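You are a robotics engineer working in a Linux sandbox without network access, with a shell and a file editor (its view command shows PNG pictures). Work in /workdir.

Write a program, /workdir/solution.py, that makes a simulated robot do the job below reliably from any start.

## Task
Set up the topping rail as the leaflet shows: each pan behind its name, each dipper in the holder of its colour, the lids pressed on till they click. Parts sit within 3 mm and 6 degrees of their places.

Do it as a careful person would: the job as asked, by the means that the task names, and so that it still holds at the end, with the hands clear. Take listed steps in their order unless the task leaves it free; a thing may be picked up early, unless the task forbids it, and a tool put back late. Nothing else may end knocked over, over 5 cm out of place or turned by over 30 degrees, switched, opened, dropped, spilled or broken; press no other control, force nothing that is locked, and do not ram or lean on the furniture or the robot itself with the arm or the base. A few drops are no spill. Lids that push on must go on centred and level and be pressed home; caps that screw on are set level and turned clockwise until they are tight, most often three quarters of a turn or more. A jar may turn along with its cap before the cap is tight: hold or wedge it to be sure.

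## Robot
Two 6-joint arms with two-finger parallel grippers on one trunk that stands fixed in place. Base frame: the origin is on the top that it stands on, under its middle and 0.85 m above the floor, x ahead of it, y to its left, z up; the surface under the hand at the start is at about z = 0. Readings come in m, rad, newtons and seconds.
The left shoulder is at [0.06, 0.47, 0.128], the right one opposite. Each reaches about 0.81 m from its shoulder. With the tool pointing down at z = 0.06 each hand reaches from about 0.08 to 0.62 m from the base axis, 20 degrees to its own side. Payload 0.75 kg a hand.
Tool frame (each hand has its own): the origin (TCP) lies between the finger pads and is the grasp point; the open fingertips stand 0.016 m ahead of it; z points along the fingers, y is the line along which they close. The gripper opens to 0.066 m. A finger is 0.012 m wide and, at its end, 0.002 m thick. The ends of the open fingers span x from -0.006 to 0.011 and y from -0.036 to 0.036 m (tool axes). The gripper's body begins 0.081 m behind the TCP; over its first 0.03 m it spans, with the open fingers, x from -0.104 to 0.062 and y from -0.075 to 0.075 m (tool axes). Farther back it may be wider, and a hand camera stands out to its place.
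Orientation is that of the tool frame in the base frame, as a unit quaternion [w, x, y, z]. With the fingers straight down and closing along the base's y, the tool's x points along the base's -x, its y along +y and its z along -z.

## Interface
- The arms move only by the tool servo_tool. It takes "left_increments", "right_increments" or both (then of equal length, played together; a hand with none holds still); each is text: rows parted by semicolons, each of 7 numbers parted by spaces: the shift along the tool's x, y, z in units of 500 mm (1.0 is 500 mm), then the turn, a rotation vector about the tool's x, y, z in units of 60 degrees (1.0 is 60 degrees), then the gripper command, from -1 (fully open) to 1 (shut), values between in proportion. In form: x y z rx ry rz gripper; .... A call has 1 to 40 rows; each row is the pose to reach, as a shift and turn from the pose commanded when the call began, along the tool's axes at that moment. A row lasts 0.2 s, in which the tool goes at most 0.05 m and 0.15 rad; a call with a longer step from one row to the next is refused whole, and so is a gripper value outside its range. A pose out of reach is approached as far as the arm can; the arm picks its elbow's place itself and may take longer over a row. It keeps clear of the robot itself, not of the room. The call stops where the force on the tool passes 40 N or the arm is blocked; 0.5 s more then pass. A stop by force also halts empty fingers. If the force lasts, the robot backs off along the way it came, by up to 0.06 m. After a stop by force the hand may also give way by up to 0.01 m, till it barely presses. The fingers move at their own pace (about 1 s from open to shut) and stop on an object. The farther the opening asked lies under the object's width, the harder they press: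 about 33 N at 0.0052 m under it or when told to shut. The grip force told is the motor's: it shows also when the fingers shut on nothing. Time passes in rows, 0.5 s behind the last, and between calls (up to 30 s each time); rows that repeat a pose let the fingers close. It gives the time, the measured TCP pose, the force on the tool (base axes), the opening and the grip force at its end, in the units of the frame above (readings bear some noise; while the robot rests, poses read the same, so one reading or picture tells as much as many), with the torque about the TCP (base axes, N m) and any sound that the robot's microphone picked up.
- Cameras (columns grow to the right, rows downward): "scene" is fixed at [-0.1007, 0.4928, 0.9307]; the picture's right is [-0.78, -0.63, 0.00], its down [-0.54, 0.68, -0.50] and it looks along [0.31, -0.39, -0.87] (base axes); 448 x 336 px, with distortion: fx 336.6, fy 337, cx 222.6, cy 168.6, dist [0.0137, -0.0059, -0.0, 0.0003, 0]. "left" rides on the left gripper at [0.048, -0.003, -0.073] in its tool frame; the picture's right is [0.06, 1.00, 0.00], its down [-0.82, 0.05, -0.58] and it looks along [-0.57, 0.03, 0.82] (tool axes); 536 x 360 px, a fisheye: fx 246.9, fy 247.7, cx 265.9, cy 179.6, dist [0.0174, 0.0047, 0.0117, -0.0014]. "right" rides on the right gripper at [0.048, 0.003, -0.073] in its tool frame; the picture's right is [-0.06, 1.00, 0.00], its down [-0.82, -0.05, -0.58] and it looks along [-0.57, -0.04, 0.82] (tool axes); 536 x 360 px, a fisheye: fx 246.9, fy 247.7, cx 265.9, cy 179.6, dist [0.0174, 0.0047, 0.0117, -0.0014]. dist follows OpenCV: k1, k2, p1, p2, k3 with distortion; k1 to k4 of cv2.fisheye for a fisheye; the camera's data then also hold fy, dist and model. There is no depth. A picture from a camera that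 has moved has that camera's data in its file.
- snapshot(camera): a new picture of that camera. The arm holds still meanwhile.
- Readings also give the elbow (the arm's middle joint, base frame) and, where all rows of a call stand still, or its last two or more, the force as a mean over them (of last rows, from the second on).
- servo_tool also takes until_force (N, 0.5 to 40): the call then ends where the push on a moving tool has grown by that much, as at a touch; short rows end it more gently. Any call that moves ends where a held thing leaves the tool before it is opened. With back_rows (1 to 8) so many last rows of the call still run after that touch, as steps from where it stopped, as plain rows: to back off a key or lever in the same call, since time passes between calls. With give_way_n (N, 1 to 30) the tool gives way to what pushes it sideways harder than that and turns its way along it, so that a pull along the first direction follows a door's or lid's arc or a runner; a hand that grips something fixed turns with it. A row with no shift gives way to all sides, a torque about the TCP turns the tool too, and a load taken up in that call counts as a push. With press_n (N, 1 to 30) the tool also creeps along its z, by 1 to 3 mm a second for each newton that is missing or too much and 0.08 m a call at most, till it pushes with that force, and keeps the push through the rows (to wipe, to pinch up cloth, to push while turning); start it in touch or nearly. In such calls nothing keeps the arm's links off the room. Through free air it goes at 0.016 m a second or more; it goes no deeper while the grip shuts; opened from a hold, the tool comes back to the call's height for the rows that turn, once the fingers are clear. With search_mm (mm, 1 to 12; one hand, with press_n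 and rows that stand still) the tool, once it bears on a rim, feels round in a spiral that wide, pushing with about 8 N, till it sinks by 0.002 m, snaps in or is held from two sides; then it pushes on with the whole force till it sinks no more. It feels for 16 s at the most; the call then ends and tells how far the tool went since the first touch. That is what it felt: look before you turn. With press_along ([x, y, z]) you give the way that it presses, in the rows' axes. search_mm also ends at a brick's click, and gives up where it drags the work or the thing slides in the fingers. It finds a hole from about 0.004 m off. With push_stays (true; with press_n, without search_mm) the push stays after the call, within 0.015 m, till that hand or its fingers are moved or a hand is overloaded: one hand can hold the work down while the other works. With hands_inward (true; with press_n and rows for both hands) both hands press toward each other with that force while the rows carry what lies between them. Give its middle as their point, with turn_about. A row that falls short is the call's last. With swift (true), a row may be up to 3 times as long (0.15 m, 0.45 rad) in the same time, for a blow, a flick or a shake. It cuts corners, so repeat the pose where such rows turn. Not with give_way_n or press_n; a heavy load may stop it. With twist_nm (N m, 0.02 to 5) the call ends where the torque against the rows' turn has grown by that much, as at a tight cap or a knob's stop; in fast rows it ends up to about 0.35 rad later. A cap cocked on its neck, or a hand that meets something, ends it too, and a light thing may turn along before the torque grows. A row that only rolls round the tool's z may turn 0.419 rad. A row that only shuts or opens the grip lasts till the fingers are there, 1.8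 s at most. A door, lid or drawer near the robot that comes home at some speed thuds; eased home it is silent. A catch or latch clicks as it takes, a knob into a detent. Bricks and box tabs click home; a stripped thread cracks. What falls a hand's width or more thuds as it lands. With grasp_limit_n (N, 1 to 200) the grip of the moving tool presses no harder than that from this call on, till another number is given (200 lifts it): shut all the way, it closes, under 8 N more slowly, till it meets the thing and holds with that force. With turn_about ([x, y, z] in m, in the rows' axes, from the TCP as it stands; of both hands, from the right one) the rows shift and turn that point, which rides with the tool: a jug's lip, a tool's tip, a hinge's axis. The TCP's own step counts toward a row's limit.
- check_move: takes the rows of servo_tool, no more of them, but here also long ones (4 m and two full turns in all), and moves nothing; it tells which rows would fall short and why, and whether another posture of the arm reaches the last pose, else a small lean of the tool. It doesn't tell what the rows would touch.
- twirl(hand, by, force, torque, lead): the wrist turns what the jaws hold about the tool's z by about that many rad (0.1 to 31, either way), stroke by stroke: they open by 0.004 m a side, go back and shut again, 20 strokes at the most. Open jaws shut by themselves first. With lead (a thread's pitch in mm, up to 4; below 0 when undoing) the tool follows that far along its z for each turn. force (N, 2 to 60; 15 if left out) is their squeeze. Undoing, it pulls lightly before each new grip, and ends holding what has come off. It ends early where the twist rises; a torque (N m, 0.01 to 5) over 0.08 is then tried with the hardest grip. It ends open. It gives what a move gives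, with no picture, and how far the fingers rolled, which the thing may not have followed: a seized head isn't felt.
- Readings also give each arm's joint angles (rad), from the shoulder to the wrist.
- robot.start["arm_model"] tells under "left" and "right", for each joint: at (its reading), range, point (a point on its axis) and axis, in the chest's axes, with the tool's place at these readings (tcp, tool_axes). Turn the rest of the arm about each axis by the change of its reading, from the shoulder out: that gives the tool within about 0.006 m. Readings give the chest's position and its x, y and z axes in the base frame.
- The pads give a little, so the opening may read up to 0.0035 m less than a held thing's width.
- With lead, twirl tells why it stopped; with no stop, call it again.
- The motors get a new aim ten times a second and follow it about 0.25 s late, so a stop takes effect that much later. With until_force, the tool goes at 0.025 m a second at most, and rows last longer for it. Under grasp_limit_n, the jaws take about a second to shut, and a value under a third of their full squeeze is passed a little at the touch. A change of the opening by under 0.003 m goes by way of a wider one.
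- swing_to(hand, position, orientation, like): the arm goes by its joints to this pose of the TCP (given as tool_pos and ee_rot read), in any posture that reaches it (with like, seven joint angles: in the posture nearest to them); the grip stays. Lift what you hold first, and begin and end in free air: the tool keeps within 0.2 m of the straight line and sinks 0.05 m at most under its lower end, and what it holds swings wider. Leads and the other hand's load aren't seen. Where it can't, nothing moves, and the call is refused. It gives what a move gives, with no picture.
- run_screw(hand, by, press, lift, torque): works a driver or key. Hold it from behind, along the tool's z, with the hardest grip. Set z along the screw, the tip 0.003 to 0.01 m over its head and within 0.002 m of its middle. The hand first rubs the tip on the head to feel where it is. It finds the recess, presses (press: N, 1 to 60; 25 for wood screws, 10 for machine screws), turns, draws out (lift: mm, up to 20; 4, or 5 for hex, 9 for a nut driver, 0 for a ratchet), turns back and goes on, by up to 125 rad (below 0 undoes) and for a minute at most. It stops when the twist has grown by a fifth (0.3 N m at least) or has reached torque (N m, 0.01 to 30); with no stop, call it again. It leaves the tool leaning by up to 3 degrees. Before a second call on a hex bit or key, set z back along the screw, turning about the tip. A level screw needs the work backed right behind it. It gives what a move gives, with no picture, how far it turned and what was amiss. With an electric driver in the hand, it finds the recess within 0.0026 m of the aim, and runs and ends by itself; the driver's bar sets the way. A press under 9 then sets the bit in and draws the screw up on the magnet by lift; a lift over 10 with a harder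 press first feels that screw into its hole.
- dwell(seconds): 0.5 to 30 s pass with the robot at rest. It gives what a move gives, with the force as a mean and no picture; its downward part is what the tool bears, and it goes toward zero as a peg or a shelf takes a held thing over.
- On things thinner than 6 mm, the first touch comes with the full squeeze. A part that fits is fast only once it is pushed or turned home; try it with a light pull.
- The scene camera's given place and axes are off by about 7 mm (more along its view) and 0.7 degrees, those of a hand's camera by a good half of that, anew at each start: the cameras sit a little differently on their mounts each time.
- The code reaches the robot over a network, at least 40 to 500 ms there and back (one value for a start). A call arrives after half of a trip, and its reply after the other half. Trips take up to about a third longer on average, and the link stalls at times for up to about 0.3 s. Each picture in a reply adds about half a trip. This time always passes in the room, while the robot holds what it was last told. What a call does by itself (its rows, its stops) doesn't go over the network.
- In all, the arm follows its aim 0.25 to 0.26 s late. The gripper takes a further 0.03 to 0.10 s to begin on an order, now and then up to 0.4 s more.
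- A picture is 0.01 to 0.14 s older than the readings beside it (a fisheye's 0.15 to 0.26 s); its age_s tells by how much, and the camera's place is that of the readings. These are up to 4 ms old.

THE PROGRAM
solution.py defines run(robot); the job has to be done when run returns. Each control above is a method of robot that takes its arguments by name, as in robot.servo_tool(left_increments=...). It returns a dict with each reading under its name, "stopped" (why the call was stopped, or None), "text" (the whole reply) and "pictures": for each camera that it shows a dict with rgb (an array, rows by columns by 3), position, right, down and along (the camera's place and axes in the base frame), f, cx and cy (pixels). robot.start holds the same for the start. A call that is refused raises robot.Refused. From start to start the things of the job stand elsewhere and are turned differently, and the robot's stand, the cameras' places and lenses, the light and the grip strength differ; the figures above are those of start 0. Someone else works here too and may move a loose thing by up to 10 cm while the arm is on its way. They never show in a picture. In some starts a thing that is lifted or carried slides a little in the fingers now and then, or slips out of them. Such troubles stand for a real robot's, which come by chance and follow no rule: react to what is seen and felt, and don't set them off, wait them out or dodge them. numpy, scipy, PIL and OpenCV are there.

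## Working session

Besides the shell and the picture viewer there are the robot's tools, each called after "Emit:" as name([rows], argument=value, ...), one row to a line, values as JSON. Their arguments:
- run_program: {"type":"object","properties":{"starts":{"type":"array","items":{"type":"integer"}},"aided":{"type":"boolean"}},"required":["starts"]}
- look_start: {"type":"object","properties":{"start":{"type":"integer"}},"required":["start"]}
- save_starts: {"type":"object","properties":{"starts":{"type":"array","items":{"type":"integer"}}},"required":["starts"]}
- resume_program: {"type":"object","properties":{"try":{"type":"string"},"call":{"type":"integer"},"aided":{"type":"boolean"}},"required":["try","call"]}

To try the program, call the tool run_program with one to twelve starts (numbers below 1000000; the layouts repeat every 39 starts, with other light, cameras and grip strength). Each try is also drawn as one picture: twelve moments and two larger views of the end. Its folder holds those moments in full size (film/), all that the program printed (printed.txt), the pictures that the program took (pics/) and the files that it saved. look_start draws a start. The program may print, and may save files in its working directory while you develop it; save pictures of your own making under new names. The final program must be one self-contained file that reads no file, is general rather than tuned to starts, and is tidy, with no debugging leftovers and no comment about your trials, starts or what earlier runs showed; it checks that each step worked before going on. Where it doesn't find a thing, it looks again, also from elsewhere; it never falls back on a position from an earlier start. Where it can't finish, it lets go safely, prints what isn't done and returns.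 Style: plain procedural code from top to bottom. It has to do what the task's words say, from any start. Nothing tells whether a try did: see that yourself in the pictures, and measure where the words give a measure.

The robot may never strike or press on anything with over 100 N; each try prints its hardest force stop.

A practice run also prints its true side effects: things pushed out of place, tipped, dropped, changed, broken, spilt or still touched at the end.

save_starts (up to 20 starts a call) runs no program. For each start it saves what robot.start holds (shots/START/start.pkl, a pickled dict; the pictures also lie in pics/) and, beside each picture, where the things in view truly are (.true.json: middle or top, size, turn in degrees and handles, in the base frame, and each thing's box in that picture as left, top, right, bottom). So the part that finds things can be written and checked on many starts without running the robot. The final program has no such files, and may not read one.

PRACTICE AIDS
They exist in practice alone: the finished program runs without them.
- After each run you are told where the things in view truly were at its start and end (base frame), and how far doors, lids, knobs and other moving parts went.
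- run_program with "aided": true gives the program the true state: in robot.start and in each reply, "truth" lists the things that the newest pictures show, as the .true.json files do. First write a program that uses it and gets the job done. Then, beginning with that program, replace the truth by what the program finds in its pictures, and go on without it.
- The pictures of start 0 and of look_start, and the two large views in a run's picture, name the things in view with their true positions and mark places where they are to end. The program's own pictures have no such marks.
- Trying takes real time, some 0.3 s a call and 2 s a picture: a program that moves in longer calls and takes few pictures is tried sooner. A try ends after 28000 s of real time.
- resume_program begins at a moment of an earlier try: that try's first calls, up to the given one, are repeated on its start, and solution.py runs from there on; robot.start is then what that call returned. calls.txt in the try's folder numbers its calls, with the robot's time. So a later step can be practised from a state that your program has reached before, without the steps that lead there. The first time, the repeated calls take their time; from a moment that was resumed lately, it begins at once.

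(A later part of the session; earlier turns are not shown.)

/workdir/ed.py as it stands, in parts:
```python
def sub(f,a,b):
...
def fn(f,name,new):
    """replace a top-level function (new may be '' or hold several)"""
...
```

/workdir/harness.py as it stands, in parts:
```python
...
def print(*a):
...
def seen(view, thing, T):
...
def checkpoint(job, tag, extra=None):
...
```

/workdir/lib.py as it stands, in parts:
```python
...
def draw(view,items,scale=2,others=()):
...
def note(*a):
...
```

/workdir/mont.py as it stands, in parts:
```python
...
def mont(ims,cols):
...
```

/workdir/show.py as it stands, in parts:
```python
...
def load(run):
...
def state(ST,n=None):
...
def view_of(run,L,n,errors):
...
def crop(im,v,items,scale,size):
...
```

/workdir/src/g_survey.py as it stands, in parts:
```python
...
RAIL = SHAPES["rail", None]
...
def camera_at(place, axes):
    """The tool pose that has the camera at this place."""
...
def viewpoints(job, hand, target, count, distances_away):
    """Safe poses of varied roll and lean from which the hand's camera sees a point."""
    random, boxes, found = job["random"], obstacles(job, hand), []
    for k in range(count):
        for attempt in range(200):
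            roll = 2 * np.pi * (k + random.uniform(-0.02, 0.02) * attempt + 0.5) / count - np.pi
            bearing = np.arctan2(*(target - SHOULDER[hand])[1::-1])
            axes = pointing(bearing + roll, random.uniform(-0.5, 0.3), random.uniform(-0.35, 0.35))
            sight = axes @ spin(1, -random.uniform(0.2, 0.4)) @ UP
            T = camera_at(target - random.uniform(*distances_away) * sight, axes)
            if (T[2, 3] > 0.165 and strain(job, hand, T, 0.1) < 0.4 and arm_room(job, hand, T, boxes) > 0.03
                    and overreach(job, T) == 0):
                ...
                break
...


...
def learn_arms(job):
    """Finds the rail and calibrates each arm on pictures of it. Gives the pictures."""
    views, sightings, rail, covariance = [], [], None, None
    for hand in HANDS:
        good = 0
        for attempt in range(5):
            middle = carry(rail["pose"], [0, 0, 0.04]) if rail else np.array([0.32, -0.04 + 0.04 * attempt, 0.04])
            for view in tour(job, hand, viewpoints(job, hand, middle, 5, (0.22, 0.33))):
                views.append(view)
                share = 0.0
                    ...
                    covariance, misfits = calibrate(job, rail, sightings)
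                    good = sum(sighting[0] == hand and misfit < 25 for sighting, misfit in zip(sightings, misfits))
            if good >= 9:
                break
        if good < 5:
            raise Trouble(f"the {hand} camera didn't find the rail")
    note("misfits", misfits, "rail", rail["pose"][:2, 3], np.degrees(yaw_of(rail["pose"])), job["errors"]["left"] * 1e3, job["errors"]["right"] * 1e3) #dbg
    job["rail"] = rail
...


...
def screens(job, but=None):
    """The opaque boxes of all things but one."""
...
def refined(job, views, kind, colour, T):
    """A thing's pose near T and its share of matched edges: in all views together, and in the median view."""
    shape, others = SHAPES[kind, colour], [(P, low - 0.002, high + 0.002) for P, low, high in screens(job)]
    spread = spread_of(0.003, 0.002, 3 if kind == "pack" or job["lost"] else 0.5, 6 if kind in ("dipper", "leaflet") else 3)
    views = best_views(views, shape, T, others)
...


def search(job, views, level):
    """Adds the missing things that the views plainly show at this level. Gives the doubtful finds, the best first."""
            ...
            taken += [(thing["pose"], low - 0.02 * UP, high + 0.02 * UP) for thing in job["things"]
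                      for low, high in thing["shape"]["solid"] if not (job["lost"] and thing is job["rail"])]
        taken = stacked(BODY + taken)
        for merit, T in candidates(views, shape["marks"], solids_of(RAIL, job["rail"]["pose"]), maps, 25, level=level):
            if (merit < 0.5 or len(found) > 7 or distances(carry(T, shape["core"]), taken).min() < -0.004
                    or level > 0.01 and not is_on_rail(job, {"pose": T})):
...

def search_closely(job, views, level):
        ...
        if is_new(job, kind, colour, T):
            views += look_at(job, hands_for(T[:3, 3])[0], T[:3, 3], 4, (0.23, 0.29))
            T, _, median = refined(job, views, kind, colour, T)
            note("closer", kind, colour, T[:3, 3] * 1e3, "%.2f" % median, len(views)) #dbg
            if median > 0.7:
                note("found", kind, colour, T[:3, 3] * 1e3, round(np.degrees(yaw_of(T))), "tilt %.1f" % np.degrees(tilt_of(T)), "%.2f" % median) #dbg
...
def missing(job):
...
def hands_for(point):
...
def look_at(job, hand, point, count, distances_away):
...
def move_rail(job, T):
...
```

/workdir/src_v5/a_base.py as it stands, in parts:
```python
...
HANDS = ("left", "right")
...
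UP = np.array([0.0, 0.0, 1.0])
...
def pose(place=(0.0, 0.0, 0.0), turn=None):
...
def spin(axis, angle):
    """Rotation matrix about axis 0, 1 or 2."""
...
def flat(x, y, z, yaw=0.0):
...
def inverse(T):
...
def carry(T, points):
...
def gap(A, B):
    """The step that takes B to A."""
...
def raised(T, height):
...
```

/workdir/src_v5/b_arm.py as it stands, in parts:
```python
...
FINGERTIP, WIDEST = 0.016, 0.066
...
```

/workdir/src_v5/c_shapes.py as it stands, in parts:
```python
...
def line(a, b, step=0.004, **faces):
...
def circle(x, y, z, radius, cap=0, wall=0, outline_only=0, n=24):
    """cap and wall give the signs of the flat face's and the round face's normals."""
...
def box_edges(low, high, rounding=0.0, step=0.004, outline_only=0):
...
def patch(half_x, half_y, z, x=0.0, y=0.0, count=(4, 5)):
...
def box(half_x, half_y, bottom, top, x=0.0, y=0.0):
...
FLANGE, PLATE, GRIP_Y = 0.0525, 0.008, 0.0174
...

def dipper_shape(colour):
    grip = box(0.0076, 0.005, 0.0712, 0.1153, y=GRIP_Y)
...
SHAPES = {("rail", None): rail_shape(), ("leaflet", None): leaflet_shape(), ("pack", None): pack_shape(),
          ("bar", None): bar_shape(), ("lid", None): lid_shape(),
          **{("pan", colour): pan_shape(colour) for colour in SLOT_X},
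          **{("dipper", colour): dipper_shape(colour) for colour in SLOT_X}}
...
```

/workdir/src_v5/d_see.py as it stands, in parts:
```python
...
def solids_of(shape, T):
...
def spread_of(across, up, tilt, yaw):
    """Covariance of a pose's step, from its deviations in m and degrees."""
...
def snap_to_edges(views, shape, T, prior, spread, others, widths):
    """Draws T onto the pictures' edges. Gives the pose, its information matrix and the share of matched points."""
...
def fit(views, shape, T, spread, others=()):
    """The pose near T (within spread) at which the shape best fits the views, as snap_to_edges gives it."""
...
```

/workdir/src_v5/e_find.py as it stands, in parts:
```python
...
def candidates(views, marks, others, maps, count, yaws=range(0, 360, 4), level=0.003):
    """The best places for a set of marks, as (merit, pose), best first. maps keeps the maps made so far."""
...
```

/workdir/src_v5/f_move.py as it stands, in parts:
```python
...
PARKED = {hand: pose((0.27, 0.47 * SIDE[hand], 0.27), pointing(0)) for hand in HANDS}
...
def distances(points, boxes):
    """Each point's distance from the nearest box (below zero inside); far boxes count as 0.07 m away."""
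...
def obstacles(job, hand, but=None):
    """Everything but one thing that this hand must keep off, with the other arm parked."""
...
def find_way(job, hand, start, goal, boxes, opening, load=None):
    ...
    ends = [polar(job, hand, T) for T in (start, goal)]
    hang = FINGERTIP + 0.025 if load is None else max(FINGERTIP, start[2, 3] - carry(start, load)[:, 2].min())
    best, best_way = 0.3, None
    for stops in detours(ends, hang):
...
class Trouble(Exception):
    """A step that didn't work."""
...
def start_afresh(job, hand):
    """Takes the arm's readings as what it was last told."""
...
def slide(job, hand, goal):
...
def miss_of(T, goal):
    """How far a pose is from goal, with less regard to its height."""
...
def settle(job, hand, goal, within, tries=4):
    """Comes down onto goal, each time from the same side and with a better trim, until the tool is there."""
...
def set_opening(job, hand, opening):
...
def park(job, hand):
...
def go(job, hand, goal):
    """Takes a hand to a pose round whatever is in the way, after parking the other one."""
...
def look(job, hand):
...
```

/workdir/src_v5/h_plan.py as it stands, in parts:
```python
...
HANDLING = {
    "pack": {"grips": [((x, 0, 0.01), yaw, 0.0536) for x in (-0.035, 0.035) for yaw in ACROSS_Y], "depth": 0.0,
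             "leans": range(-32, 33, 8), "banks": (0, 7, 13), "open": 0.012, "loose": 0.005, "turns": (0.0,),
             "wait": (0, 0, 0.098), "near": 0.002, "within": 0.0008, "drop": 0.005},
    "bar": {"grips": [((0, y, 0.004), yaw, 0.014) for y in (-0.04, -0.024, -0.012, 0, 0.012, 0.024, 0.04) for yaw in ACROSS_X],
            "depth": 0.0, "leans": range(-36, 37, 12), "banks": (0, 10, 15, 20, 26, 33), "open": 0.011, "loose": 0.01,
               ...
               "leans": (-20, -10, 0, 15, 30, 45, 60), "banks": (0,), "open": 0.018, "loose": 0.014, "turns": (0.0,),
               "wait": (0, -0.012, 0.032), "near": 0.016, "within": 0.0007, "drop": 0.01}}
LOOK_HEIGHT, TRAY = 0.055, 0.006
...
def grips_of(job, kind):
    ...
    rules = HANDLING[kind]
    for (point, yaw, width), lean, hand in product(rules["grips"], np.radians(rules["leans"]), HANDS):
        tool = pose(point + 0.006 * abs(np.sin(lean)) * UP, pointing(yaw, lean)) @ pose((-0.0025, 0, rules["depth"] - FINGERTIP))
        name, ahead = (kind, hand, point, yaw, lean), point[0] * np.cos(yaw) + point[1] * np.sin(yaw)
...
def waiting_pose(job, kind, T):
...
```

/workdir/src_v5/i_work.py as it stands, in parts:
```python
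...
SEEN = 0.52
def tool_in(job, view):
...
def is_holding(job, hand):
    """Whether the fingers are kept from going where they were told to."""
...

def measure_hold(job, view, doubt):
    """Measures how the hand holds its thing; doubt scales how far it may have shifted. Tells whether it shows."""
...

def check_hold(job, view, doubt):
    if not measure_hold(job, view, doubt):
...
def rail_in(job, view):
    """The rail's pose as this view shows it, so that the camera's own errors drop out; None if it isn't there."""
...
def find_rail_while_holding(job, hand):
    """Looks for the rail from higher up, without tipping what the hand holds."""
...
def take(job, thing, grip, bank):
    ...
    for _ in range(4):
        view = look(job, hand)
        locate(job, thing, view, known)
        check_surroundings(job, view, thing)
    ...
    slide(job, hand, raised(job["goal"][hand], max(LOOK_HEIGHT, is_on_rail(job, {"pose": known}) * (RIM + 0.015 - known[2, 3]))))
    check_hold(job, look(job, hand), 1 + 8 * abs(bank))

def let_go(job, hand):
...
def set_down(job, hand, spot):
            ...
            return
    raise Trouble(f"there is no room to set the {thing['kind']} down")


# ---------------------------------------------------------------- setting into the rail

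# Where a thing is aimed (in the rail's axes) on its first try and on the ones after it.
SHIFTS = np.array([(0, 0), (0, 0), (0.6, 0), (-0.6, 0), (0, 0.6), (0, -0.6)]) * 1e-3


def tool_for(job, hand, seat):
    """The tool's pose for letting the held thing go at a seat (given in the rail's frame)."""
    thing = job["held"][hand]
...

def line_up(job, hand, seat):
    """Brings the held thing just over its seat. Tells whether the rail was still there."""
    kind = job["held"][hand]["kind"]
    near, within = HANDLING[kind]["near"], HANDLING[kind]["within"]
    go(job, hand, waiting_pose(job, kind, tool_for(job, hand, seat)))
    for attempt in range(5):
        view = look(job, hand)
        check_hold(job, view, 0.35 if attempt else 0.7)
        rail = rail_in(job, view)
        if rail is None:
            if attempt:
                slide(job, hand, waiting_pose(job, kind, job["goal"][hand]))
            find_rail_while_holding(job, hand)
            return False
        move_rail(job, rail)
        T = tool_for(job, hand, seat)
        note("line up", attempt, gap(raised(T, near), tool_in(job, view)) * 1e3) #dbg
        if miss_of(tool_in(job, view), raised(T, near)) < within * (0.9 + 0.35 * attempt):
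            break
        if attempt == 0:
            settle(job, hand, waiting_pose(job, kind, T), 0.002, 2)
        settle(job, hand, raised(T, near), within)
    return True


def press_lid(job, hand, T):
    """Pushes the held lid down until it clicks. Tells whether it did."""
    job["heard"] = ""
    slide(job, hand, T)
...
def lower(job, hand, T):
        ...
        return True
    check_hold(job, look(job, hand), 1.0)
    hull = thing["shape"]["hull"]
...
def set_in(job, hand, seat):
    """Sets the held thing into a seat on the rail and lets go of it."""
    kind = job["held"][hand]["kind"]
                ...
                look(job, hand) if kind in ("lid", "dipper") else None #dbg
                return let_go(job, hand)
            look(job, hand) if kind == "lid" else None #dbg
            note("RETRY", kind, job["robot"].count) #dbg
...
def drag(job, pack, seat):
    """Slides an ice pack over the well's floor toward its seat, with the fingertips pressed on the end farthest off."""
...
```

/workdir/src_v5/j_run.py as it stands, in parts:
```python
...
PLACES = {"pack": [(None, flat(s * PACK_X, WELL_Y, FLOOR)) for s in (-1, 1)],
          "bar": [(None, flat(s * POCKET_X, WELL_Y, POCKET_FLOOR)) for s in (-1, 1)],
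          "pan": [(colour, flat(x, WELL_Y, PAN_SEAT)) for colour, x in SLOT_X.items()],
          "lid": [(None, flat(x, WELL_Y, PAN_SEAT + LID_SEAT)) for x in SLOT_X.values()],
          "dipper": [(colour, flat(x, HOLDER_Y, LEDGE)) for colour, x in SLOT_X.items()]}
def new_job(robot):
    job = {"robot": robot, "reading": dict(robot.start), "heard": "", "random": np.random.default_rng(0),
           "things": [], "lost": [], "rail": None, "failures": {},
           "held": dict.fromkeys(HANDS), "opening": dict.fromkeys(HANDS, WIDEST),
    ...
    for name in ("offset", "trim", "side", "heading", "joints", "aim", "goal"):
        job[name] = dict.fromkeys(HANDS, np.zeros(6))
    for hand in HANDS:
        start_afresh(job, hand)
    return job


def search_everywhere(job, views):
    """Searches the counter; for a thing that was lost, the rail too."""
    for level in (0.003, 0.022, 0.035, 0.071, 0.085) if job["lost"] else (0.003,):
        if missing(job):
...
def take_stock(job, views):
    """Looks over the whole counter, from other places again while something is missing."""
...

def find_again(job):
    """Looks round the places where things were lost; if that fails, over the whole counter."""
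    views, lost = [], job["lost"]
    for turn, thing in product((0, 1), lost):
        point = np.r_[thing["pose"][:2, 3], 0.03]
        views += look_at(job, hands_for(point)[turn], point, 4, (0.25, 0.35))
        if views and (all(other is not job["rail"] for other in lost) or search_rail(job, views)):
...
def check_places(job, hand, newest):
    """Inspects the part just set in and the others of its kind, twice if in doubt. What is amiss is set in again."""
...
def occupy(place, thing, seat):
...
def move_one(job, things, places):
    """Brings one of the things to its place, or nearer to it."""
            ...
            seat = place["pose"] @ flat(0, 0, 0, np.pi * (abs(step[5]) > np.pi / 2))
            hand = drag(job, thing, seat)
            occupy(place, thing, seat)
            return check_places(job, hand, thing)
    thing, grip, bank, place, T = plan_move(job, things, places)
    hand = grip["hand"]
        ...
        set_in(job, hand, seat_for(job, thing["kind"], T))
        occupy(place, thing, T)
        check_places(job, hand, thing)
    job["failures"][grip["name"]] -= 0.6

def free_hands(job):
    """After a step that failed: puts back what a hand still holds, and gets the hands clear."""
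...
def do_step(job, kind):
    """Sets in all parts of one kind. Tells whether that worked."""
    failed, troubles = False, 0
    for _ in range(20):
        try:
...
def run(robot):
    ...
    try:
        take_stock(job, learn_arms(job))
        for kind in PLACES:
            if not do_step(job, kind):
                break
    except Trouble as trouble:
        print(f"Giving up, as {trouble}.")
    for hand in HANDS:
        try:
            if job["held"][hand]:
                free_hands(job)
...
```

```bash
cd /workdir; export OMP_NUM_THREADS=1 OPENBLAS_NUM_THREADS=1; cat > x1.py <<'E'
from ed import *
G='g_survey.py';I='i_work.py'
sub(G,'for attempt in range(200):','for attempt in range(400):')
sub(G,'T = camera_at(target - random.uniform(*distances_away) * sight, axes)','T = camera_at(target - (random.uniform(*distances_away) + 0.001 * max(0, attempt - 200)) * sight, axes)')
sub(G,'''            views += look_at(job, hands_for(T[:3, 3])[0], T[:3, 3], 4, (0.23, 0.29))
            T, _, median = refined(job, views, kind, colour, T)
''','''            closer = look_at(job, hands_for(T[:3, 3])[0], T[:3, 3], 4, (0.23, 0.29))
            views += closer
            T, _, median = refined(job, views, kind, colour, T)
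''')
sub(G,'''            note("closer", kind, colour, T[:3, 3] * 1e3, "%.2f" % median, len(views)) #dbg
            if median > 0.7:''','''            note("closer", kind, colour, T[:3, 3] * 1e3, "%.2f" % median, len(closer), closer and "%.2f" % refined(job, closer, kind, colour, T)[2]) #dbg
            if closer and median > 0.7 and refined(job, closer, kind, colour, T)[2] > 0.55:''')
fn(I,'measure_hold','''def hold_in(job, views, doubt):
    """Where the held thing is at the last view, its share of matched edges, and whether it seems to have slid.

    doubt scales how far it may have shifted without sliding.
    """
    hand, tool = views[-1]["hand"], tool_in(job, views[-1])
    thing, views = job["held"][hand], [dict(view, camera=views[-1]["camera"]) for view in views]
    known, shape, others = tool @ thing["in_hand"], thing["shape"], screens(job, thing)
    arm = known[:3, 3] - carry(tool, [0, 0, FINGERTIP - 0.004])
    J = np.block([[tool[:3, :3], np.cross(tool[:3, :3].T, arm).T], [np.zeros((3, 3)), tool[:3, :3]]])
    usual, slid = [0.001, 0.0004, 0.0008, 0.008, 0.012, 0.008], [0.005, 0.0006, 0.005, 0.03, 0.15, 0.03]
    T, _, share = fit(views, shape, known, doubt ** 2 * J @ np.diag(usual) ** 2 @ J.T, others)
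    note("hold", thing["kind"], views[-1]["call"], "%.2f" % share, gap(inverse(tool) @ T, thing["in_hand"]) * 1e3) #dbg
    for start in (known, tool @ inverse(thing["grip"]["tool"]))[:1 + (share < SEEN)]:
        other, _, other_share = fit(views, shape, start, J @ np.diag(slid) ** 2 @ J.T, others)
        if other_share > max(SEEN, share + 0.08 + 20 * max(0.0, (other - start)[2, 3])):
            note("SLID", thing["kind"], views[-1]["call"], "%.2f" % other_share, gap(inverse(tool) @ other, thing["in_hand"]) * 1e3, len(views)) #dbg
            return other, other_share, True
    return T, share, False


def measure_hold(job, views, doubt):
    """Measures how the hand holds its thing. Tells whether the views show it there."""
    hand = views[-1]["hand"]
    thing = job["held"][hand]
    thing["pose"], share, _ = hold_in(job, views, doubt)
    seen(views[-1], thing, thing["pose"]) #dbg
    if share > SEEN:
        thing["in_hand"] = inverse(tool_in(job, views[-1])) @ thing["pose"]
    return share > SEEN and is_holding(job, hand)
''')
fn(I,'check_hold','''def check_hold(job, views, doubt):
    if not measure_hold(job, views, doubt):
        raise Trouble(f"the {job['held'][views[-1]['hand']]['kind']} isn't in the hand as it should be")
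''')
sub(I,'check_hold(job, look(job, hand), 1 + 8 * abs(bank))','check_hold(job, [look(job, hand)], 1 + 8 * abs(bank))')
sub(I,'''        view = look(job, hand)
        known = measure_hold(job, view, 1.0)''','''        known = measure_hold(job, [look(job, hand)], 1.0)''')
sub(I,'check_hold(job, look(job, hand), 1.0)','check_hold(job, [look(job, hand)], 1.0)')
fn(I,'line_up','''def line_up(job, hand, seat):
    """Brings the held thing just over its seat. Tells whether the rail was still there."""
    kind = job["held"][hand]["kind"]
    near, within = HANDLING[kind]["near"], HANDLING[kind]["within"]
    T = tool_for(job, hand, seat)
    go(job, hand, waiting_pose(job, kind, T))
    for attempt in range(6):
        views = [look(job, hand)]
        # A holder's rim can pass for the dipper's cup, so a slide has to show against another background too.
        if attempt and kind == "dipper" and hold_in(job, views, 0.35)[2]:
            slide(job, hand, waiting_pose(job, kind, T))
            views.append(look(job, hand))
        check_hold(job, views, 0.35 if attempt else 0.7)
        rail = rail_in(job, views[-1])
        if rail is None:
            slide(job, hand, waiting_pose(job, kind, T))
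            find_rail_while_holding(job, hand)
            return False
        move_rail(job, rail)
        T = tool_for(job, hand, seat)
        note("line up", attempt, gap(raised(T, near), tool_in(job, views[-1])) * 1e3) #dbg
        if miss_of(tool_in(job, views[-1]), raised(T, near)) < within * (0.9 + 0.35 * attempt):
            break
        if attempt == 0:
            settle(job, hand, waiting_pose(job, kind, T), 0.002, 2)
        settle(job, hand, raised(T, near), within)
    return True
''')
E
python3 x1.py; cat > x3.py <<'E'
from show import *
import lib
for run,pairs in (('021_start123',[(554,558),(520,524)]),('020_start79',[(483,487),(487,491)]),('020_start94',[(499,503)])):
  L,S,ST=load(run)
  for a,b in pairs:
    job=state(ST,a);h=L[b][1]['camera'];thing=job['held'][h]
    a=max(c for c,_,k,T in S if k[0]=='dipper' and c<=a)
    va,vb=view_of(run,L,a,job['errors']),view_of(run,L,b,job['errors'])
    T=[T for c,_,k,T in S if c==a and k[0]=='dipper'][-1];thing['in_hand']=inverse(tool_in(job,va))@T
    lib.seen=lambda *a:0
    print(run,a,b);hold_in(job,[vb],.35);hold_in(job,[va,vb],.35)
E
python3 x3.py
```

```text
021_start123 554 558
hold dipper 558 0.62 [-0.06 -0.02 -0.03  0.18 -0.3  -0.  ]
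SLID dipper 558 0.72 [  4.62   1.41   2.92 -13.06  51.7   -3.8 ] 1
hold dipper 558 0.70 [ 0.01 -0.04 -0.02  0.31  0.21  0.06]
021_start123 520 524
hold dipper 524 0.54 [ 0.57  0.12  0.1  -0.92  2.58  0.27]
SLID dipper 524 0.76 [  0.14   1.52   2.91 -14.15 -10.79  -2.44] 1
hold dipper 524 0.64 [ 0.13  0.02  0.   -0.09  0.63 -0.07]
020_start79 483 487
hold dipper 487 0.64 [ 0.35 -0.06  0.06  0.46  1.03  0.04]
hold dipper 487 0.74 [-0.36  0.01  0.01 -0.04 -4.28  0.  ]
020_start79 487 491
hold dipper 491 0.61 [-0.11  0.05 -0.03 -0.37 -0.29 -0.02]
SLID dipper 491 0.76 [ -3.42  -0.26  -2.74   2.39 -52.06   1.19] 1
hold dipper 491 0.74 [-0.06  0.03 -0.03 -0.23 -0.31 -0.02]Traceback (most recent call last):
  File "/workdir/x3.py", line 9, in <module>
    T=[T for c,_,k,T in S if c==a and k[0]=='dipper'][-1];thing['in_hand']=inverse(tool_in(job,va))@T
                                                          ~~~~~^^^^^^^^^^^
TypeError: 'NoneType' object does not support item assignment
```

```bash
cd /workdir; grep -h -c "left the tool" runs/019_*/notes.txt runs/02[01]_*/notes.txt | tr '\n' ' '; grep -n -B7 -A3 "^STOP" runs/021_start132/notes.txt | grep -v "settle\|rail \|Trying" | cut -c1-210; grep -h "^shut" runs/021_start132/notes.txt | tr '\n' ';'
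```

```text
0 0 0 0 0 0 0 0 0 0 0 0 0 0 0 0 0 6 0 0 9 0 0 0 0 0 118-locate pack 121 0.86 [ 0.6 -0.5 -0.1  0.9  3.3 -2.8] [144.5  98.3  -0.4]
121-locate pack 124 0.85 [ 0.6 -0.6 -0.1 -0.1  2.5 -1.5] [144.5  98.2  -0.4]
122-  down [-0.2  0.1  1.4  2.8 -1.2  3.6]
123-locate pack 126 0.85 [-0.1 -0.3 -0.  -1.2  2.5 -0.2] [144.5  97.9  -0.4]
124-shut 0.0534 26.1
125:STOP 128 right stopped in row 10 (right hand): the held thing left the tool; the commanded pose is now the measured one []
126-TROUBLE 128 the right arm was stopped: stopped in row 10 (right hand): the held thing left the tool; the commanded pose is now the measured one
128-FORGET pack None [144.8  98.6  50.6]
--
224-locate bar 241 0.87 [-1.1  0.4 -0.3 -1.7 -1.6 -1. ] [134.  -49.3   0.2]
225-  down [-1.   1.5 -1.7 -1.   0.7  1.6]
226-locate bar 243 0.84 [-0.1  0.  -0.2  0.4  0.4  3.3] [133.9 -49.3  -0. ]
227-shut 0.0129 25.7
228-hold bar 246 0.80 [ 0.8 -0.  -0.2  0.3  8.4 -1.9]
229:STOP 247 left stopped in row 9 (left hand): the held thing left the tool; the commanded pose is now the measured one []
230-TROUBLE 247 the left arm was stopped: stopped in row 9 (left hand): the held thing left the tool; the commanded pose is now the measured one
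232-FORGET bar None [175.7 -40.2 110.7]
--
242-locate bar 267 0.84 [ -1.2   0.5  -0.4   1.3   1.  -10.8] [137.7 -54.6   1.7]
245-locate bar 270 0.78 [ -1.1   0.7  -0.3   0.8   0.5 -13.7] [137.8 -54.4   1.7]
246-  down [-0.4 -0.9  1.6 -6.2 -3.  -0.9]
247-locate bar 272 0.74 [ 0.7 -0.5 -0.5  1.4  1.4  7.8] [138.5 -54.9   1.2]
248-shut 0.0129 26.2
249:STOP 274 left stopped in row 11 (left hand): the held thing left the tool; the commanded pose is now the measured one []
250-TROUBLE 274 the left arm was stopped: stopped in row 11 (left hand): the held thing left the tool; the commanded pose is now the measured one
252-FORGET bar None [140.  -56.4  54.5]
shut 0.0534 25.9;shut 0.0534 26.1;shut 0.0534 25.8;shut 0.0129 25.7;shut 0.0129 26.2;shut 0.0131 26.1;shut 0.0129 26.0;shut 0.0129 26.1;shut 0.0515 0.1;shut 0.0515 0.1;shut 0.0508 0.1;shut 0.0512 0.1;shut 0.0129 25.6;shut 0.0389 25.9;shut 0.0389 26.2;shut 0.0129 26.4;shut 0.015 25.9;shut 0.015 26.3;shut 0.01 25.9;shut 0.0099 26.4;
```

```bash
cd /workdir; grep -l "left the tool" runs/019_*/notes.txt runs/02[01]_*/notes.txt; f=$(grep -l "left the tool" runs/019_*/notes.txt runs/02[01]_*/notes.txt | grep -v start132); grep -n -B4 -A3 "^STOP" $f | grep -v "settle\|rail \|Trying" | cut -c1-150; for r in runs/019_* runs/02[01]_*; do echo -n "${r#*start}:$(grep -m1 '^shut' $r/notes.txt | cut -d' ' -f3)/$(grep -c '^SLID' $r/notes.txt) "; done
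```

```text
runs/021_start126/notes.txt
runs/021_start132/notes.txt
255-locate bar 294 0.60 [ 0.2  0.8 -0.2  0.  -0.1 21.5] [ 375.9 -253.8   70.2]
256-  down [ 0.3 -0.4  0.1  4.4 -1.6 -5.5]
257-locate bar 296 0.53 [  0.7  -0.8  -0.1  -0.5   0.6 -21.7] [ 376.6 -254.6   70.1]
258-shut 0.0141 22.2
259:STOP 298 right stopped in row 11 (right hand): the held thing left the tool; the commanded pose is now the measured one []
260-TROUBLE 298 the right arm was stopped: stopped in row 11 (right hand): the held thing left the tool; the commanded pose is now the measured one
262-FORGET bar None [ 378.8 -256.2  123.4]
--
322-locate bar 390 0.61 [ 0.1 -0.  -0.1 -0.5  0.3 -9.6] [ 374.  -259.7   71. ]
323-  down [-0.7 -0.4 -0.9 -0.7  2.8 -4.9]
324-locate bar 392 0.56 [ 0.6  0.2 -0.4 -0.1 -0.8 -4.1] [ 374.6 -259.5   70.5]
325-shut 0.0141 22.0
326:STOP 394 right stopped in row 9 (right hand): the held thing left the tool; the commanded pose is now the measured one []
327-TROUBLE 394 the right arm was stopped: stopped in row 9 (right hand): the held thing left the tool; the commanded pose is now the measured one
329-FORGET bar None [ 375.7 -261.4  116.4]
39:24.0/2 42:33.0/5 50:32.7/1 53:31.1/0 58:33.0/1 67:30.8/0 108:31.6/0 46:32.7/4 79:32.4/7 80:33.3/0 83:33.0/0 90:28.9/1 94:33.1/3 98:33.1/0 121:33.2/2 123:32.9/5 125:32.6/2 126:22.0/0 127:32.4/1 130:24.4/4 132:25.9/4 134:26.0/0 135:23.7/1 138:32.3/0 139:32.6/0 140:32.5/0 
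```

```bash
cd /workdir; export OMP_NUM_THREADS=1 OPENBLAS_NUM_THREADS=1; cat > x3.py <<'E'
from show import *
run='021_start123';L,S,ST=load(run);job=state(ST)
N=[m for m in L if L[m][0]=='snapshot' and 584<=m<620];print(N,max(L))
V=[view_of(run,L,n,job['errors']) for n in N]
t=[t for n in N for t in L[n][2]['truth'] if t['name']=='dipper' and t['centre'][2]<.05][-1];print(t)
sh=SHAPES['dipper','black'];best=None
for yaw in np.radians(np.arange(0,360,15)):
    T=flat(*t['centre'][:2],.006,yaw)@pose((0,-.0577,.0195),spin(0,-np.pi/2-.0))
    s=snap_to_edges(V[1:6],sh,T,T,spread_of(.004,.002,3,8),[],(3.,2.,1.3))
    if best is None or s[2]>best[2]: best=s
T,_,share=fit(V[1:8],sh,best[0],spread_of(.004,.002,5,5));print(share,T, Rotation.from_matrix(T[:3,:3]).as_euler('ZXZ',degrees=True))
ims=[]
for v in V[:6]:
    ims.append(crop(draw(v,[(sh,T)],2.5),v,[(sh,T)],2.5,(500,400)).copy())
cv2.imwrite('v/a.png',mont(ims,3))
E
python3 x3.py
```

```text
[584, 585, 588, 590, 592, 594, 597, 599, 601, 603, 605, 607, 609, 611, 613, 616, 618] 701
{'name': 'dipper', 'centre': [0.359, -0.273, 0.026], 'size': [0.038, 0.042, 0.115], 'yaw': -101.0, 'tilt': 87, 'foot_top_z': [0.002, 0.051]}
0.8937646906278975 [[-0.18  0.04  0.98  0.3 ]
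 [-0.98 -0.04 -0.18 -0.26]
 [ 0.03 -1.    0.04  0.03]
 [ 0.    0.    0.    1.  ]] [ 79.43  87.49 178.37]
```

View /workdir/v/a.png

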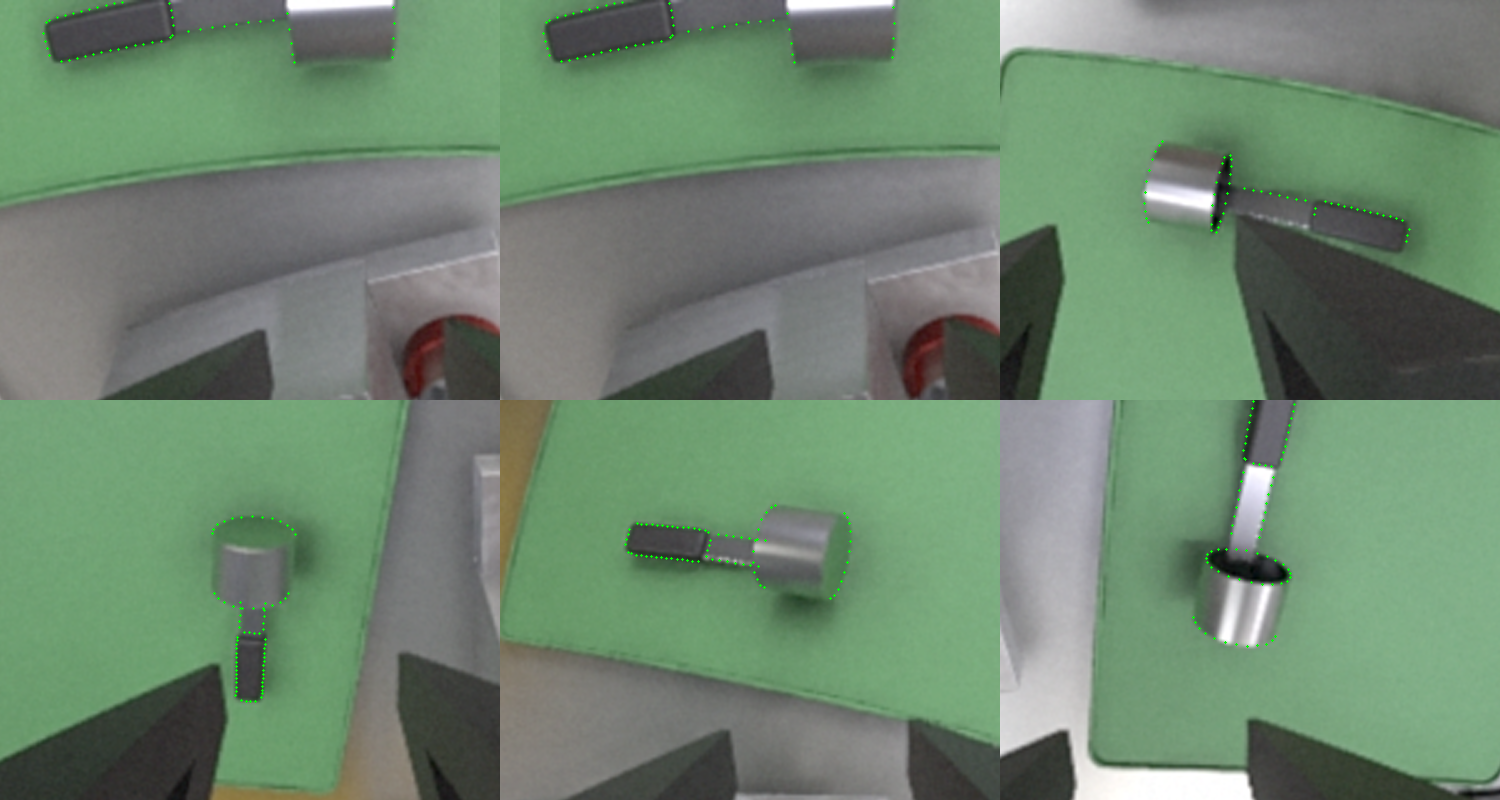

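```bash
cd /workdir; export OMP_NUM_THREADS=1 OPENBLAS_NUM_THREADS=1; cat > x1.py <<'E'
from ed import *
C='c_shapes.py';F='f_move.py';G='g_survey.py';H='h_plan.py';I='i_work.py';J='j_run.py'
fn(C,'dipper_shape','''def fallen_dipper(colour):
    """The marks of a dipper that lies on the back of its handle, and its pose among them."""
    sides = [line([s * x, a, z], [s * x, b, z], 0.006) for s in (-1, 1)
             for x, a, b, z in ((0.0185, -0.057, -0.028, 0.019), (0.007, -0.022, 0.057, 0.007))]
    around = np.vstack([patch(0.017, 0.017, 0.007, y=0.035, count=(2, 4)), patch(0.004, 0.01, 0.007, y=-0.005, count=(2, 2))])
    marks = [("edge", np.vstack(sides), 0.8), (colour, patch(0.003, 0.017, 0.007, y=0.035, count=(2, 6)), 0.7),
             (colour, around, -0.4)]
    return marks, pose((0, -0.058, 0.0188), spin(0, np.radians(-87.5)))


def dipper_shape(colour):
    grip = box(0.0076, 0.005, 0.0712, 0.1153, y=GRIP_Y)
    rows = [circle(0, 0, 0.0297, 0.0183, 1, 1), circle(0, 0, 0.0005, 0.0188, -1, 1, 1), box_edges(*grip, 0.0022, 0.003, 1)]
    rows += [line([x, GRIP_Y, 0.035], [x, GRIP_Y, 0.068]) for x in (-0.0064, 0.0064)]
    heights = (0.085, 0.105)
    on_grip = np.vstack([patch(0.003, 0.001, z, y=GRIP_Y, count=(3, 2)) for z in heights])
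    around = np.vstack([circle(0, GRIP_Y, z, 0.025, n=8) for z in heights])
    return {"edges": np.vstack(rows), "opaque": [box(0.006, 0.004, 0.073, 0.113, y=GRIP_Y), box(0.013, 0.013, 0, 0.027)],
            "solid": [box(0.019, 0.019, 0, 0.03), box(0.0095, 0.008, 0.03, 0.1153, y=GRIP_Y)],
            "marks": [("edge", circle(0, 0, 0.03, 0.0183), 0.8), (colour, on_grip, 0.7), (colour, around, -0.4)],
            "fallen": [fallen_dipper(colour)]}
''')
sub(G,'''        for merit, T in candidates(views, shape["marks"], solids_of(RAIL, job["rail"]["pose"]), maps, 25, level=level):
''','''        postures = [(shape["marks"], pose())] + shape.get("fallen", []) * bool(job["lost"])
        guesses = [(merit, T @ posture) for marks, posture in postures
                   for merit, T in candidates(views, marks, solids_of(RAIL, job["rail"]["pose"]), maps, 25, level=level)]
        for merit, T in sorted(guesses, key=lambda entry: -entry[0]):
''')
sub(H,'''               "wait": (0, -0.012, 0.032), "near": 0.016, "within": 0.0007, "drop": 0.01}}''','''               "wait": (0, -0.012, 0.032), "near": 0.016, "within": 0.0007, "drop": 0.01,
               "fallen": [(((0, GRIP_Y - 0.0102, 0.094), np.pi / 2, 0.0152), lean) for lean in (47, 62)]}}''')
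sub(H,'''    for (point, yaw, width), lean, hand in product(rules["grips"], np.radians(rules["leans"]), HANDS):
''','''    ways = [*product(rules["grips"], rules["leans"]), *rules.get("fallen", [])]
    for ((point, yaw, width), degrees), hand in product(ways, HANDS):
        lean = np.radians(degrees)
''')
sub(F,'''    hang = FINGERTIP + 0.025 if load is None else max(FINGERTIP, start[2, 3] - carry(start, load)[:, 2].min())
''','''    hang = FINGERTIP + 0.025 if load is None else max(FINGERTIP, *(T[2, 3] - carry(T, load)[:, 2].min() for T in (start, goal)))
''')
# calibration starts anew
sub(G,'''    views, sightings, rail, covariance = [], [], None, None
    for hand in HANDS:
        good = 0
''','''    views, sightings, rail, covariance = [], [], None, None
    job.update(things=[], errors=dict.fromkeys(HANDS, np.zeros(17)))
    for hand in HANDS:
        start_afresh(job, hand)
    for hand in HANDS:
        good = []
''')
sub(G,'''                    good = sum(sighting[0] == hand and misfit < 25 for sighting, misfit in zip(sightings, misfits))
            if good >= 9:
                break
        if good < 5:
            raise Trouble(f"the {hand} camera didn't find the rail")
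''','''                    good = [misfit < 25 for sighting, misfit in zip(sightings, misfits) if sighting[0] == hand]
            if sum(good) >= 9:
                break
        if sum(good) < max(5, 0.7 * len(good)):
            raise Trouble(f"the {hand} camera didn't find the rail in one place")
''')
sub(J,'''    job = {"robot": robot, "reading": dict(robot.start), "heard": "", "random": np.random.default_rng(0),
           "things": [], "lost": [], "rail": None, "failures": {},''','''    job = {"robot": robot, "reading": dict(robot.start), "heard": "", "random": np.random.default_rng(0),
           "things": [], "lost": [], "rail": None, "failures": {}, "unchecked": None,''')
sub(J,'''        job[name] = dict.fromkeys(HANDS, np.zeros(6))
    for hand in HANDS:
        start_afresh(job, hand)
    return job
''','''        job[name] = dict.fromkeys(HANDS, np.zeros(6))
    return job
''')
sub(J,'''def find_again(job):''','''def get_ready(job):
    """Calibrates the arms and finds all things; starts anew if that goes wrong. Tells whether it worked."""
    for _ in range(3):
        try:
            take_stock(job, learn_arms(job))
            return True
        except Trouble as trouble:
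            print(f"Trying again, as {trouble}.")
    return False


def find_again(job):''')
fn(J,'occupy','''def occupy(job, hand, place, thing, seat):
    """Notes that a thing is in its place and has yet to be inspected."""
    thing.update(place=place, seat=seat)
    place.update(done=True, tries=place["tries"] + 1)
    job["unchecked"] = (hand, thing)
''')
sub(J,'''            hand = drag(job, thing, seat)
            occupy(place, thing, seat)
            return check_places(job, hand, thing)
''','''            return occupy(job, drag(job, thing, seat), place, thing, seat)
''')
sub(J,'''        occupy(place, thing, T)
        check_places(job, hand, thing)
''','''        occupy(job, hand, place, thing, T)
        let_go(job, hand)
''')
sub(I,'''"""Sets the held thing into a seat on the rail and lets go of it."""''','''"""Sets the held thing into a seat on the rail."""''')
sub(I,'''                return let_go(job, hand)
''','''                return
''')
sub(J,'''                find_again(job)
            places''','''                find_again(job)
            if job["unchecked"]:
                check_places(job, *job["unchecked"])
                job["unchecked"] = None
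                continue
            places''')
sub(J,'for _ in range(20):','for _ in range(40):')
sub(J,'''    try:
        take_stock(job, learn_arms(job))
        for kind in PLACES:
            if not do_step(job, kind):
                break
    except Trouble as trouble:
        print(f"Giving up, as {trouble}.")
    for hand in HANDS:
''','''    if get_ready(job):
        for kind in PLACES:
            if not do_step(job, kind):
                break
    for hand in HANDS:
''')
E
python3 x1.py; sed -n '/^def free_hands/,$p' src/j_run.py; sed -n '/^def let_go/,/^def set_down/p' src/i_work.py; grep -n -i "until_force" src/* | head; python3 - <<'E'
import glob,re,numpy as np
for f in sorted(glob.glob('runs/019_*/notes.txt')+glob.glob('runs/02[01]_*/notes.txt')):
    l=[l for l in open(f) if l.startswith('misfits')][0];m=np.array(re.search(r'\[(.*?)\]',l)[1].split(),float);print('%d/%d'%((m>25).sum(),len(m)),end=' ')
E
```

```text
def free_hands(job):
    """After a step that failed: puts back what a hand still holds, and gets the hands clear."""
    for hand in HANDS:
        thing = job["held"][hand]
        if is_holding(job, hand):
            rise(job, hand, np.clip(RIM + 0.03 - (job["goal"][hand] @ thing["in_hand"])[2, 3], 0.0, 0.1))
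            home, thing["home"] = thing["home"], job["rail"]["pose"]
            set_down(job, hand, flat(*home[:3, 3], yaw_of(home)) if tilt_of(home) < 0.1 else thing["home"])
        elif thing:
            thing["pose"], job["held"][hand] = tool_now(job, hand) @ thing["in_hand"], None
            forget(job, thing)
        if job["goal"][hand][2, 3] < 0.16:
            rise(job, hand, 0.17 - job["goal"][hand][2, 3])


def do_step(job, kind):
    """Sets in all parts of one kind. Tells whether that worked."""
    failed, troubles = False, 0
    for _ in range(40):
        try:
            if failed:
                free_hands(job)
            if job["lost"]:
                find_again(job)
            if job["unchecked"]:
                check_places(job, *job["unchecked"])
                job["unchecked"] = None
                continue
            places = [place for place in job["places"] if place["kind"] == kind and not place["done"]]
            things = [thing for thing in job["things"] if thing["kind"] == kind and not thing["place"]]
            if not places or len(things) < len(places) or troubles > 8:
                return not places
            move_one(job, things, places)
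            failed = False
        except Trouble as trouble:
            note("TROUBLE", job["robot"].count, trouble) #dbg
            checkpoint(job, "trouble") #dbg
            [look(job, hand) for hand in HANDS if job["goal"][hand] is not PARKED[hand]] #dbg
            print(f"Trying again, as {trouble}.")
            failed, troubles = True, troubles + 1 + 2 * ("no hand can" in str(trouble))
    return False


def run(robot):
    job = new_job(robot)
    if get_ready(job):
        for kind in PLACES:
            if not do_step(job, kind):
                break
    for hand in HANDS:
        try:
            if job["held"][hand]:
                free_hands(job)
            park(job, hand)
        except Trouble as trouble:
            print(f"The {hand} hand isn't parked, as {trouble}.")
    undone = [" ".join(filter(None, (place["colour"], place["kind"]))) for place in job["places"] if not place["done"]]
    print("Not in place: " + ", ".join(undone) + "." if undone else "The rail is set up.")
def let_go(job, hand):
    thing = job["held"][hand]
    thing["pose"], job["held"][hand] = tool_now(job, hand) @ thing["in_hand"], None
    set_opening(job, hand, thing["grip"]["loose"])
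    slide(job, hand, raised(job["goal"][hand], max(LOOK_HEIGHT, HANDLING[thing["kind"]]["wait"][2] - 0.02)))


def set_down(job, hand, spot):
0/20 0/20 0/20 0/19 0/20 0/22 0/20 0/20 0/20 0/20 0/20 1/20 0/20 0/20 0/20 0/20 0/19 0/20 0/20 0/19 0/20 0/20 0/20 0/20 0/20 0/20 
```

```bash
cd /workdir; export OMP_NUM_THREADS=1 OPENBLAS_NUM_THREADS=1; cat > x1.py <<'E'
from ed import *
C='c_shapes.py';F='f_move.py';G='g_survey.py';H='h_plan.py';I='i_work.py';J='j_run.py'
sub(G,'3 if kind == "pack" or job["lost"] else 0.5','3 if kind == "pack" or job["disturbed"] else 0.5')
sub(G,'if not (job["lost"] and thing is job["rail"])]','if not (job["disturbed"] and thing is job["rail"])]')
sub(G,'shape.get("fallen", []) * bool(job["lost"])','shape.get("fallen", []) * job["disturbed"]')
sub(J,'''"""Searches the counter; for a thing that was lost, the rail too."""''','''"""Searches the counter; once something was lost, the rail too."""''')
sub(J,'0.085) if job["lost"] else','0.085) if job["disturbed"] else')
sub(J,'"failures": {}, "unchecked": None,','"failures": {}, "unchecked": None, "disturbed": False,')
sub(J,'''    views, lost = [], job["lost"]
''','''    views, lost, job["disturbed"] = [], job["lost"], True
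''')
sub(J,'''        if job["goal"][hand][2, 3] < 0.16:
''','''        if job["goal"][hand][2, 3] < 0.16:
            set_opening(job, hand, job["opening"][hand])
''')
fn(J,'do_step','''def do_step(job, kind):
    """Sets in all parts of one kind. Tells whether that worked."""
    failed, patience = False, 12
    for _ in range(50):
        places = [place for place in job["places"] if place["kind"] == kind and not place["done"]]
        things = [thing for thing in job["things"] if thing["kind"] == kind and not thing["place"]]
        try:
            if failed:
                free_hands(job)
            elif job["lost"] or len(things) < len(places):
                find_again(job)
                if any(name[0] == kind for name in missing(job)):
                    patience -= 3
                    raise Trouble(f"a {kind} isn't to be seen")
            elif job["unchecked"]:
                check_places(job, *job["unchecked"])
                job["unchecked"] = None
            elif places:
                move_one(job, things, places)
            else:
                return True
            failed = False
        except Trouble as trouble:
            note("TROUBLE", job["robot"].count, trouble) #dbg
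            checkpoint(job, "trouble") #dbg
            failed, patience = True, patience - 1 - 2 * ("no hand can" in str(trouble))
            if patience <= 0:
                print(f"Giving up, as {trouble}.")
                break
            print(f"Trying again, as {trouble}.")
    return False
''')
fn(J,'run','''def finish(job, hand):
    """Leaves a hand empty and parked."""
    try:
        free_hands(job)
    except Trouble:
        if is_holding(job, hand):
            set_down_below(job, hand)
    park(job, hand)


def run(robot):
    job = new_job(robot)
    if get_ready(job):
        for kind in PLACES:
            if not do_step(job, kind):
                break
    for hand in sorted(HANDS, key=lambda hand: job["goal"][hand] is PARKED[hand]):
        try:
            finish(job, hand)
        except Trouble as trouble:
            print(f"The {hand} hand isn't parked, as {trouble}.")
    undone = [" ".join(filter(None, (place["colour"], place["kind"]))) for place in job["places"] if not place["done"]]
    print("Not in place: " + ", ".join(undone) + "." if undone else "The rail is set up.")
''')
sub(I,'''    raise Trouble(f"there is no room to set the {thing['kind']} down")
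''','''    raise Trouble(f"there is no room to set the {thing['kind']} down")


def set_down_below(job, hand):
    """Lowers the held thing onto whatever is under it, and lets go."""
    thing = job["held"][hand]
    hull, boxes = carry(job["goal"][hand] @ thing["in_hand"], thing["shape"]["hull"]), obstacles(job, hand, thing)
    depth = next((depth for depth in np.arange(0, 0.4, 0.002) if distances(hull - depth * UP, boxes).min() < 0.002), 0.0)
    slide(job, hand, raised(job["goal"][hand], -depth))
    let_go(job, hand)
''')
E
python3 x1.py; cat > exp6.py <<'E'
RESUME=('021_start123',584)
def resumed(job,extra):
    job.update(unchecked=None,disturbed=False)
    free_hands(job)
    note('RESULT step',do_step(job,'dipper'))
    for h in HANDS: finish(job,h)
E
python3 build.py dev exp6.py; python3 - <<'E'
import pickle
S=pickle.load(open('runs/021_start123/states.pkl','rb'));print([(k,S[k][0]) for k in S if k!='trays' and k>560])
E
sed -n '583,588p' runs/021_start123/calls.txt | cut -c1-100
```

```text
1994 lines
[(570, 'trouble'), (580, 'take'), (584, 'trouble')]
583 1237.2 s servo_tool
584 1237.3 s snapshot
585 1237.6 s snapshot
586 1242.4 s servo_tool
587 1244.7 s servo_tool
588 1244.8 s snapshot
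```

Emit:
resume_program(try="021_start123", call=584, aided=true)

```text
start 123: the program ran to its end; ended at 1338 s after 44 calls; force stops 0; side effects: none; picture: runs/022_start123/film.png
truly, at the start (base frame, m): topping rail middle [0.356, -0.014, 0.043], turned -86.0 degrees; tapioca pan middle [0.417, 0.239, 0.033], turned -68.0 degrees; dipper middle [0.305, -0.233, 0.064], turned -100.0 degrees; mango jelly pan middle [0.266, 0.363, 0.033], turned -89.0 degrees; dipper middle [0.366, -0.244, 0.064], turned -100.0 degrees; red bean pan middle [0.422, 0.36, 0.033], turned -86.0 degrees; dipper middle [0.244, -0.222, 0.064], turned -100.0 degrees; ice pack middle [0.312, 0.229, 0.017], turned -87.0 degrees; support bar middle [0.183, -0.003, 0.007], turned 64.0 degrees; ice pack middle [0.136, 0.129, 0.011], turned -30.0 degrees; support bar middle [0.136, -0.099, 0.007], turned -128.0 degrees; pan lid middle [0.439, -0.31, 0.02], turned -100.0 degrees; pan lid middle [0.419, -0.431, 0.02], turned -100.0 degrees; pan lid middle [0.262, -0.411, 0.02], turned -100.0 degrees; right topping tray middle [0.344, -0.345, 0.005], turned -100.0 degrees; left topping tray middle [0.344, 0.296, 0.005], turned -87.0 degrees
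truly, at the end (base frame, m): topping rail middle [0.356, -0.015, 0.043], turned -86.0 degrees; tapioca pan middle [0.379, 0.077, 0.062], turned -86.0 degrees; dipper middle [0.293, 0.07, 0.08], turned -85.0 degrees; mango jelly pan middle [0.384, -0.014, 0.062], turned 94.0 degrees; dipper middle [0.298, -0.019, 0.08], turned -87.0 degrees; red bean pan middle [0.391, -0.104, 0.062], turned 94.0 degrees; dipper middle [0.305, -0.109, 0.08], turned -85.0 degrees; ice pack middle [0.379, 0.047, 0.017], turned -86.0 degrees; support bar middle [0.381, 0.032, 0.078], turned 94.0 degrees; ice pack middle [0.387, -0.076, 0.017], turned -84.0 degrees; support bar middle [0.387, -0.058, 0.078], turned -86.0 degrees; pan lid middle [0.391, -0.104, 0.096], turned 94.0 degrees; pan lid middle [0.379, 0.077, 0.096], turned 93.0 degrees; pan lid middle [0.384, -0.014, 0.096], turned 94.0 degrees; right topping tray middle [0.344, -0.344, 0.005], turned -100.0 degrees; left topping tray middle [0.344, 0.296, 0.005], turned -87.0 degrees
truly, parts that move: coffee scale power key slides from 0 (shut) to 2 (open) mm: -0 at the start, -0 to -0 on the way, -0 at the end; middle bench drawer slides from 0 (shut) to 340 (open) mm: 0 at the start, 0 to 0 on the way, 0 at the end
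```

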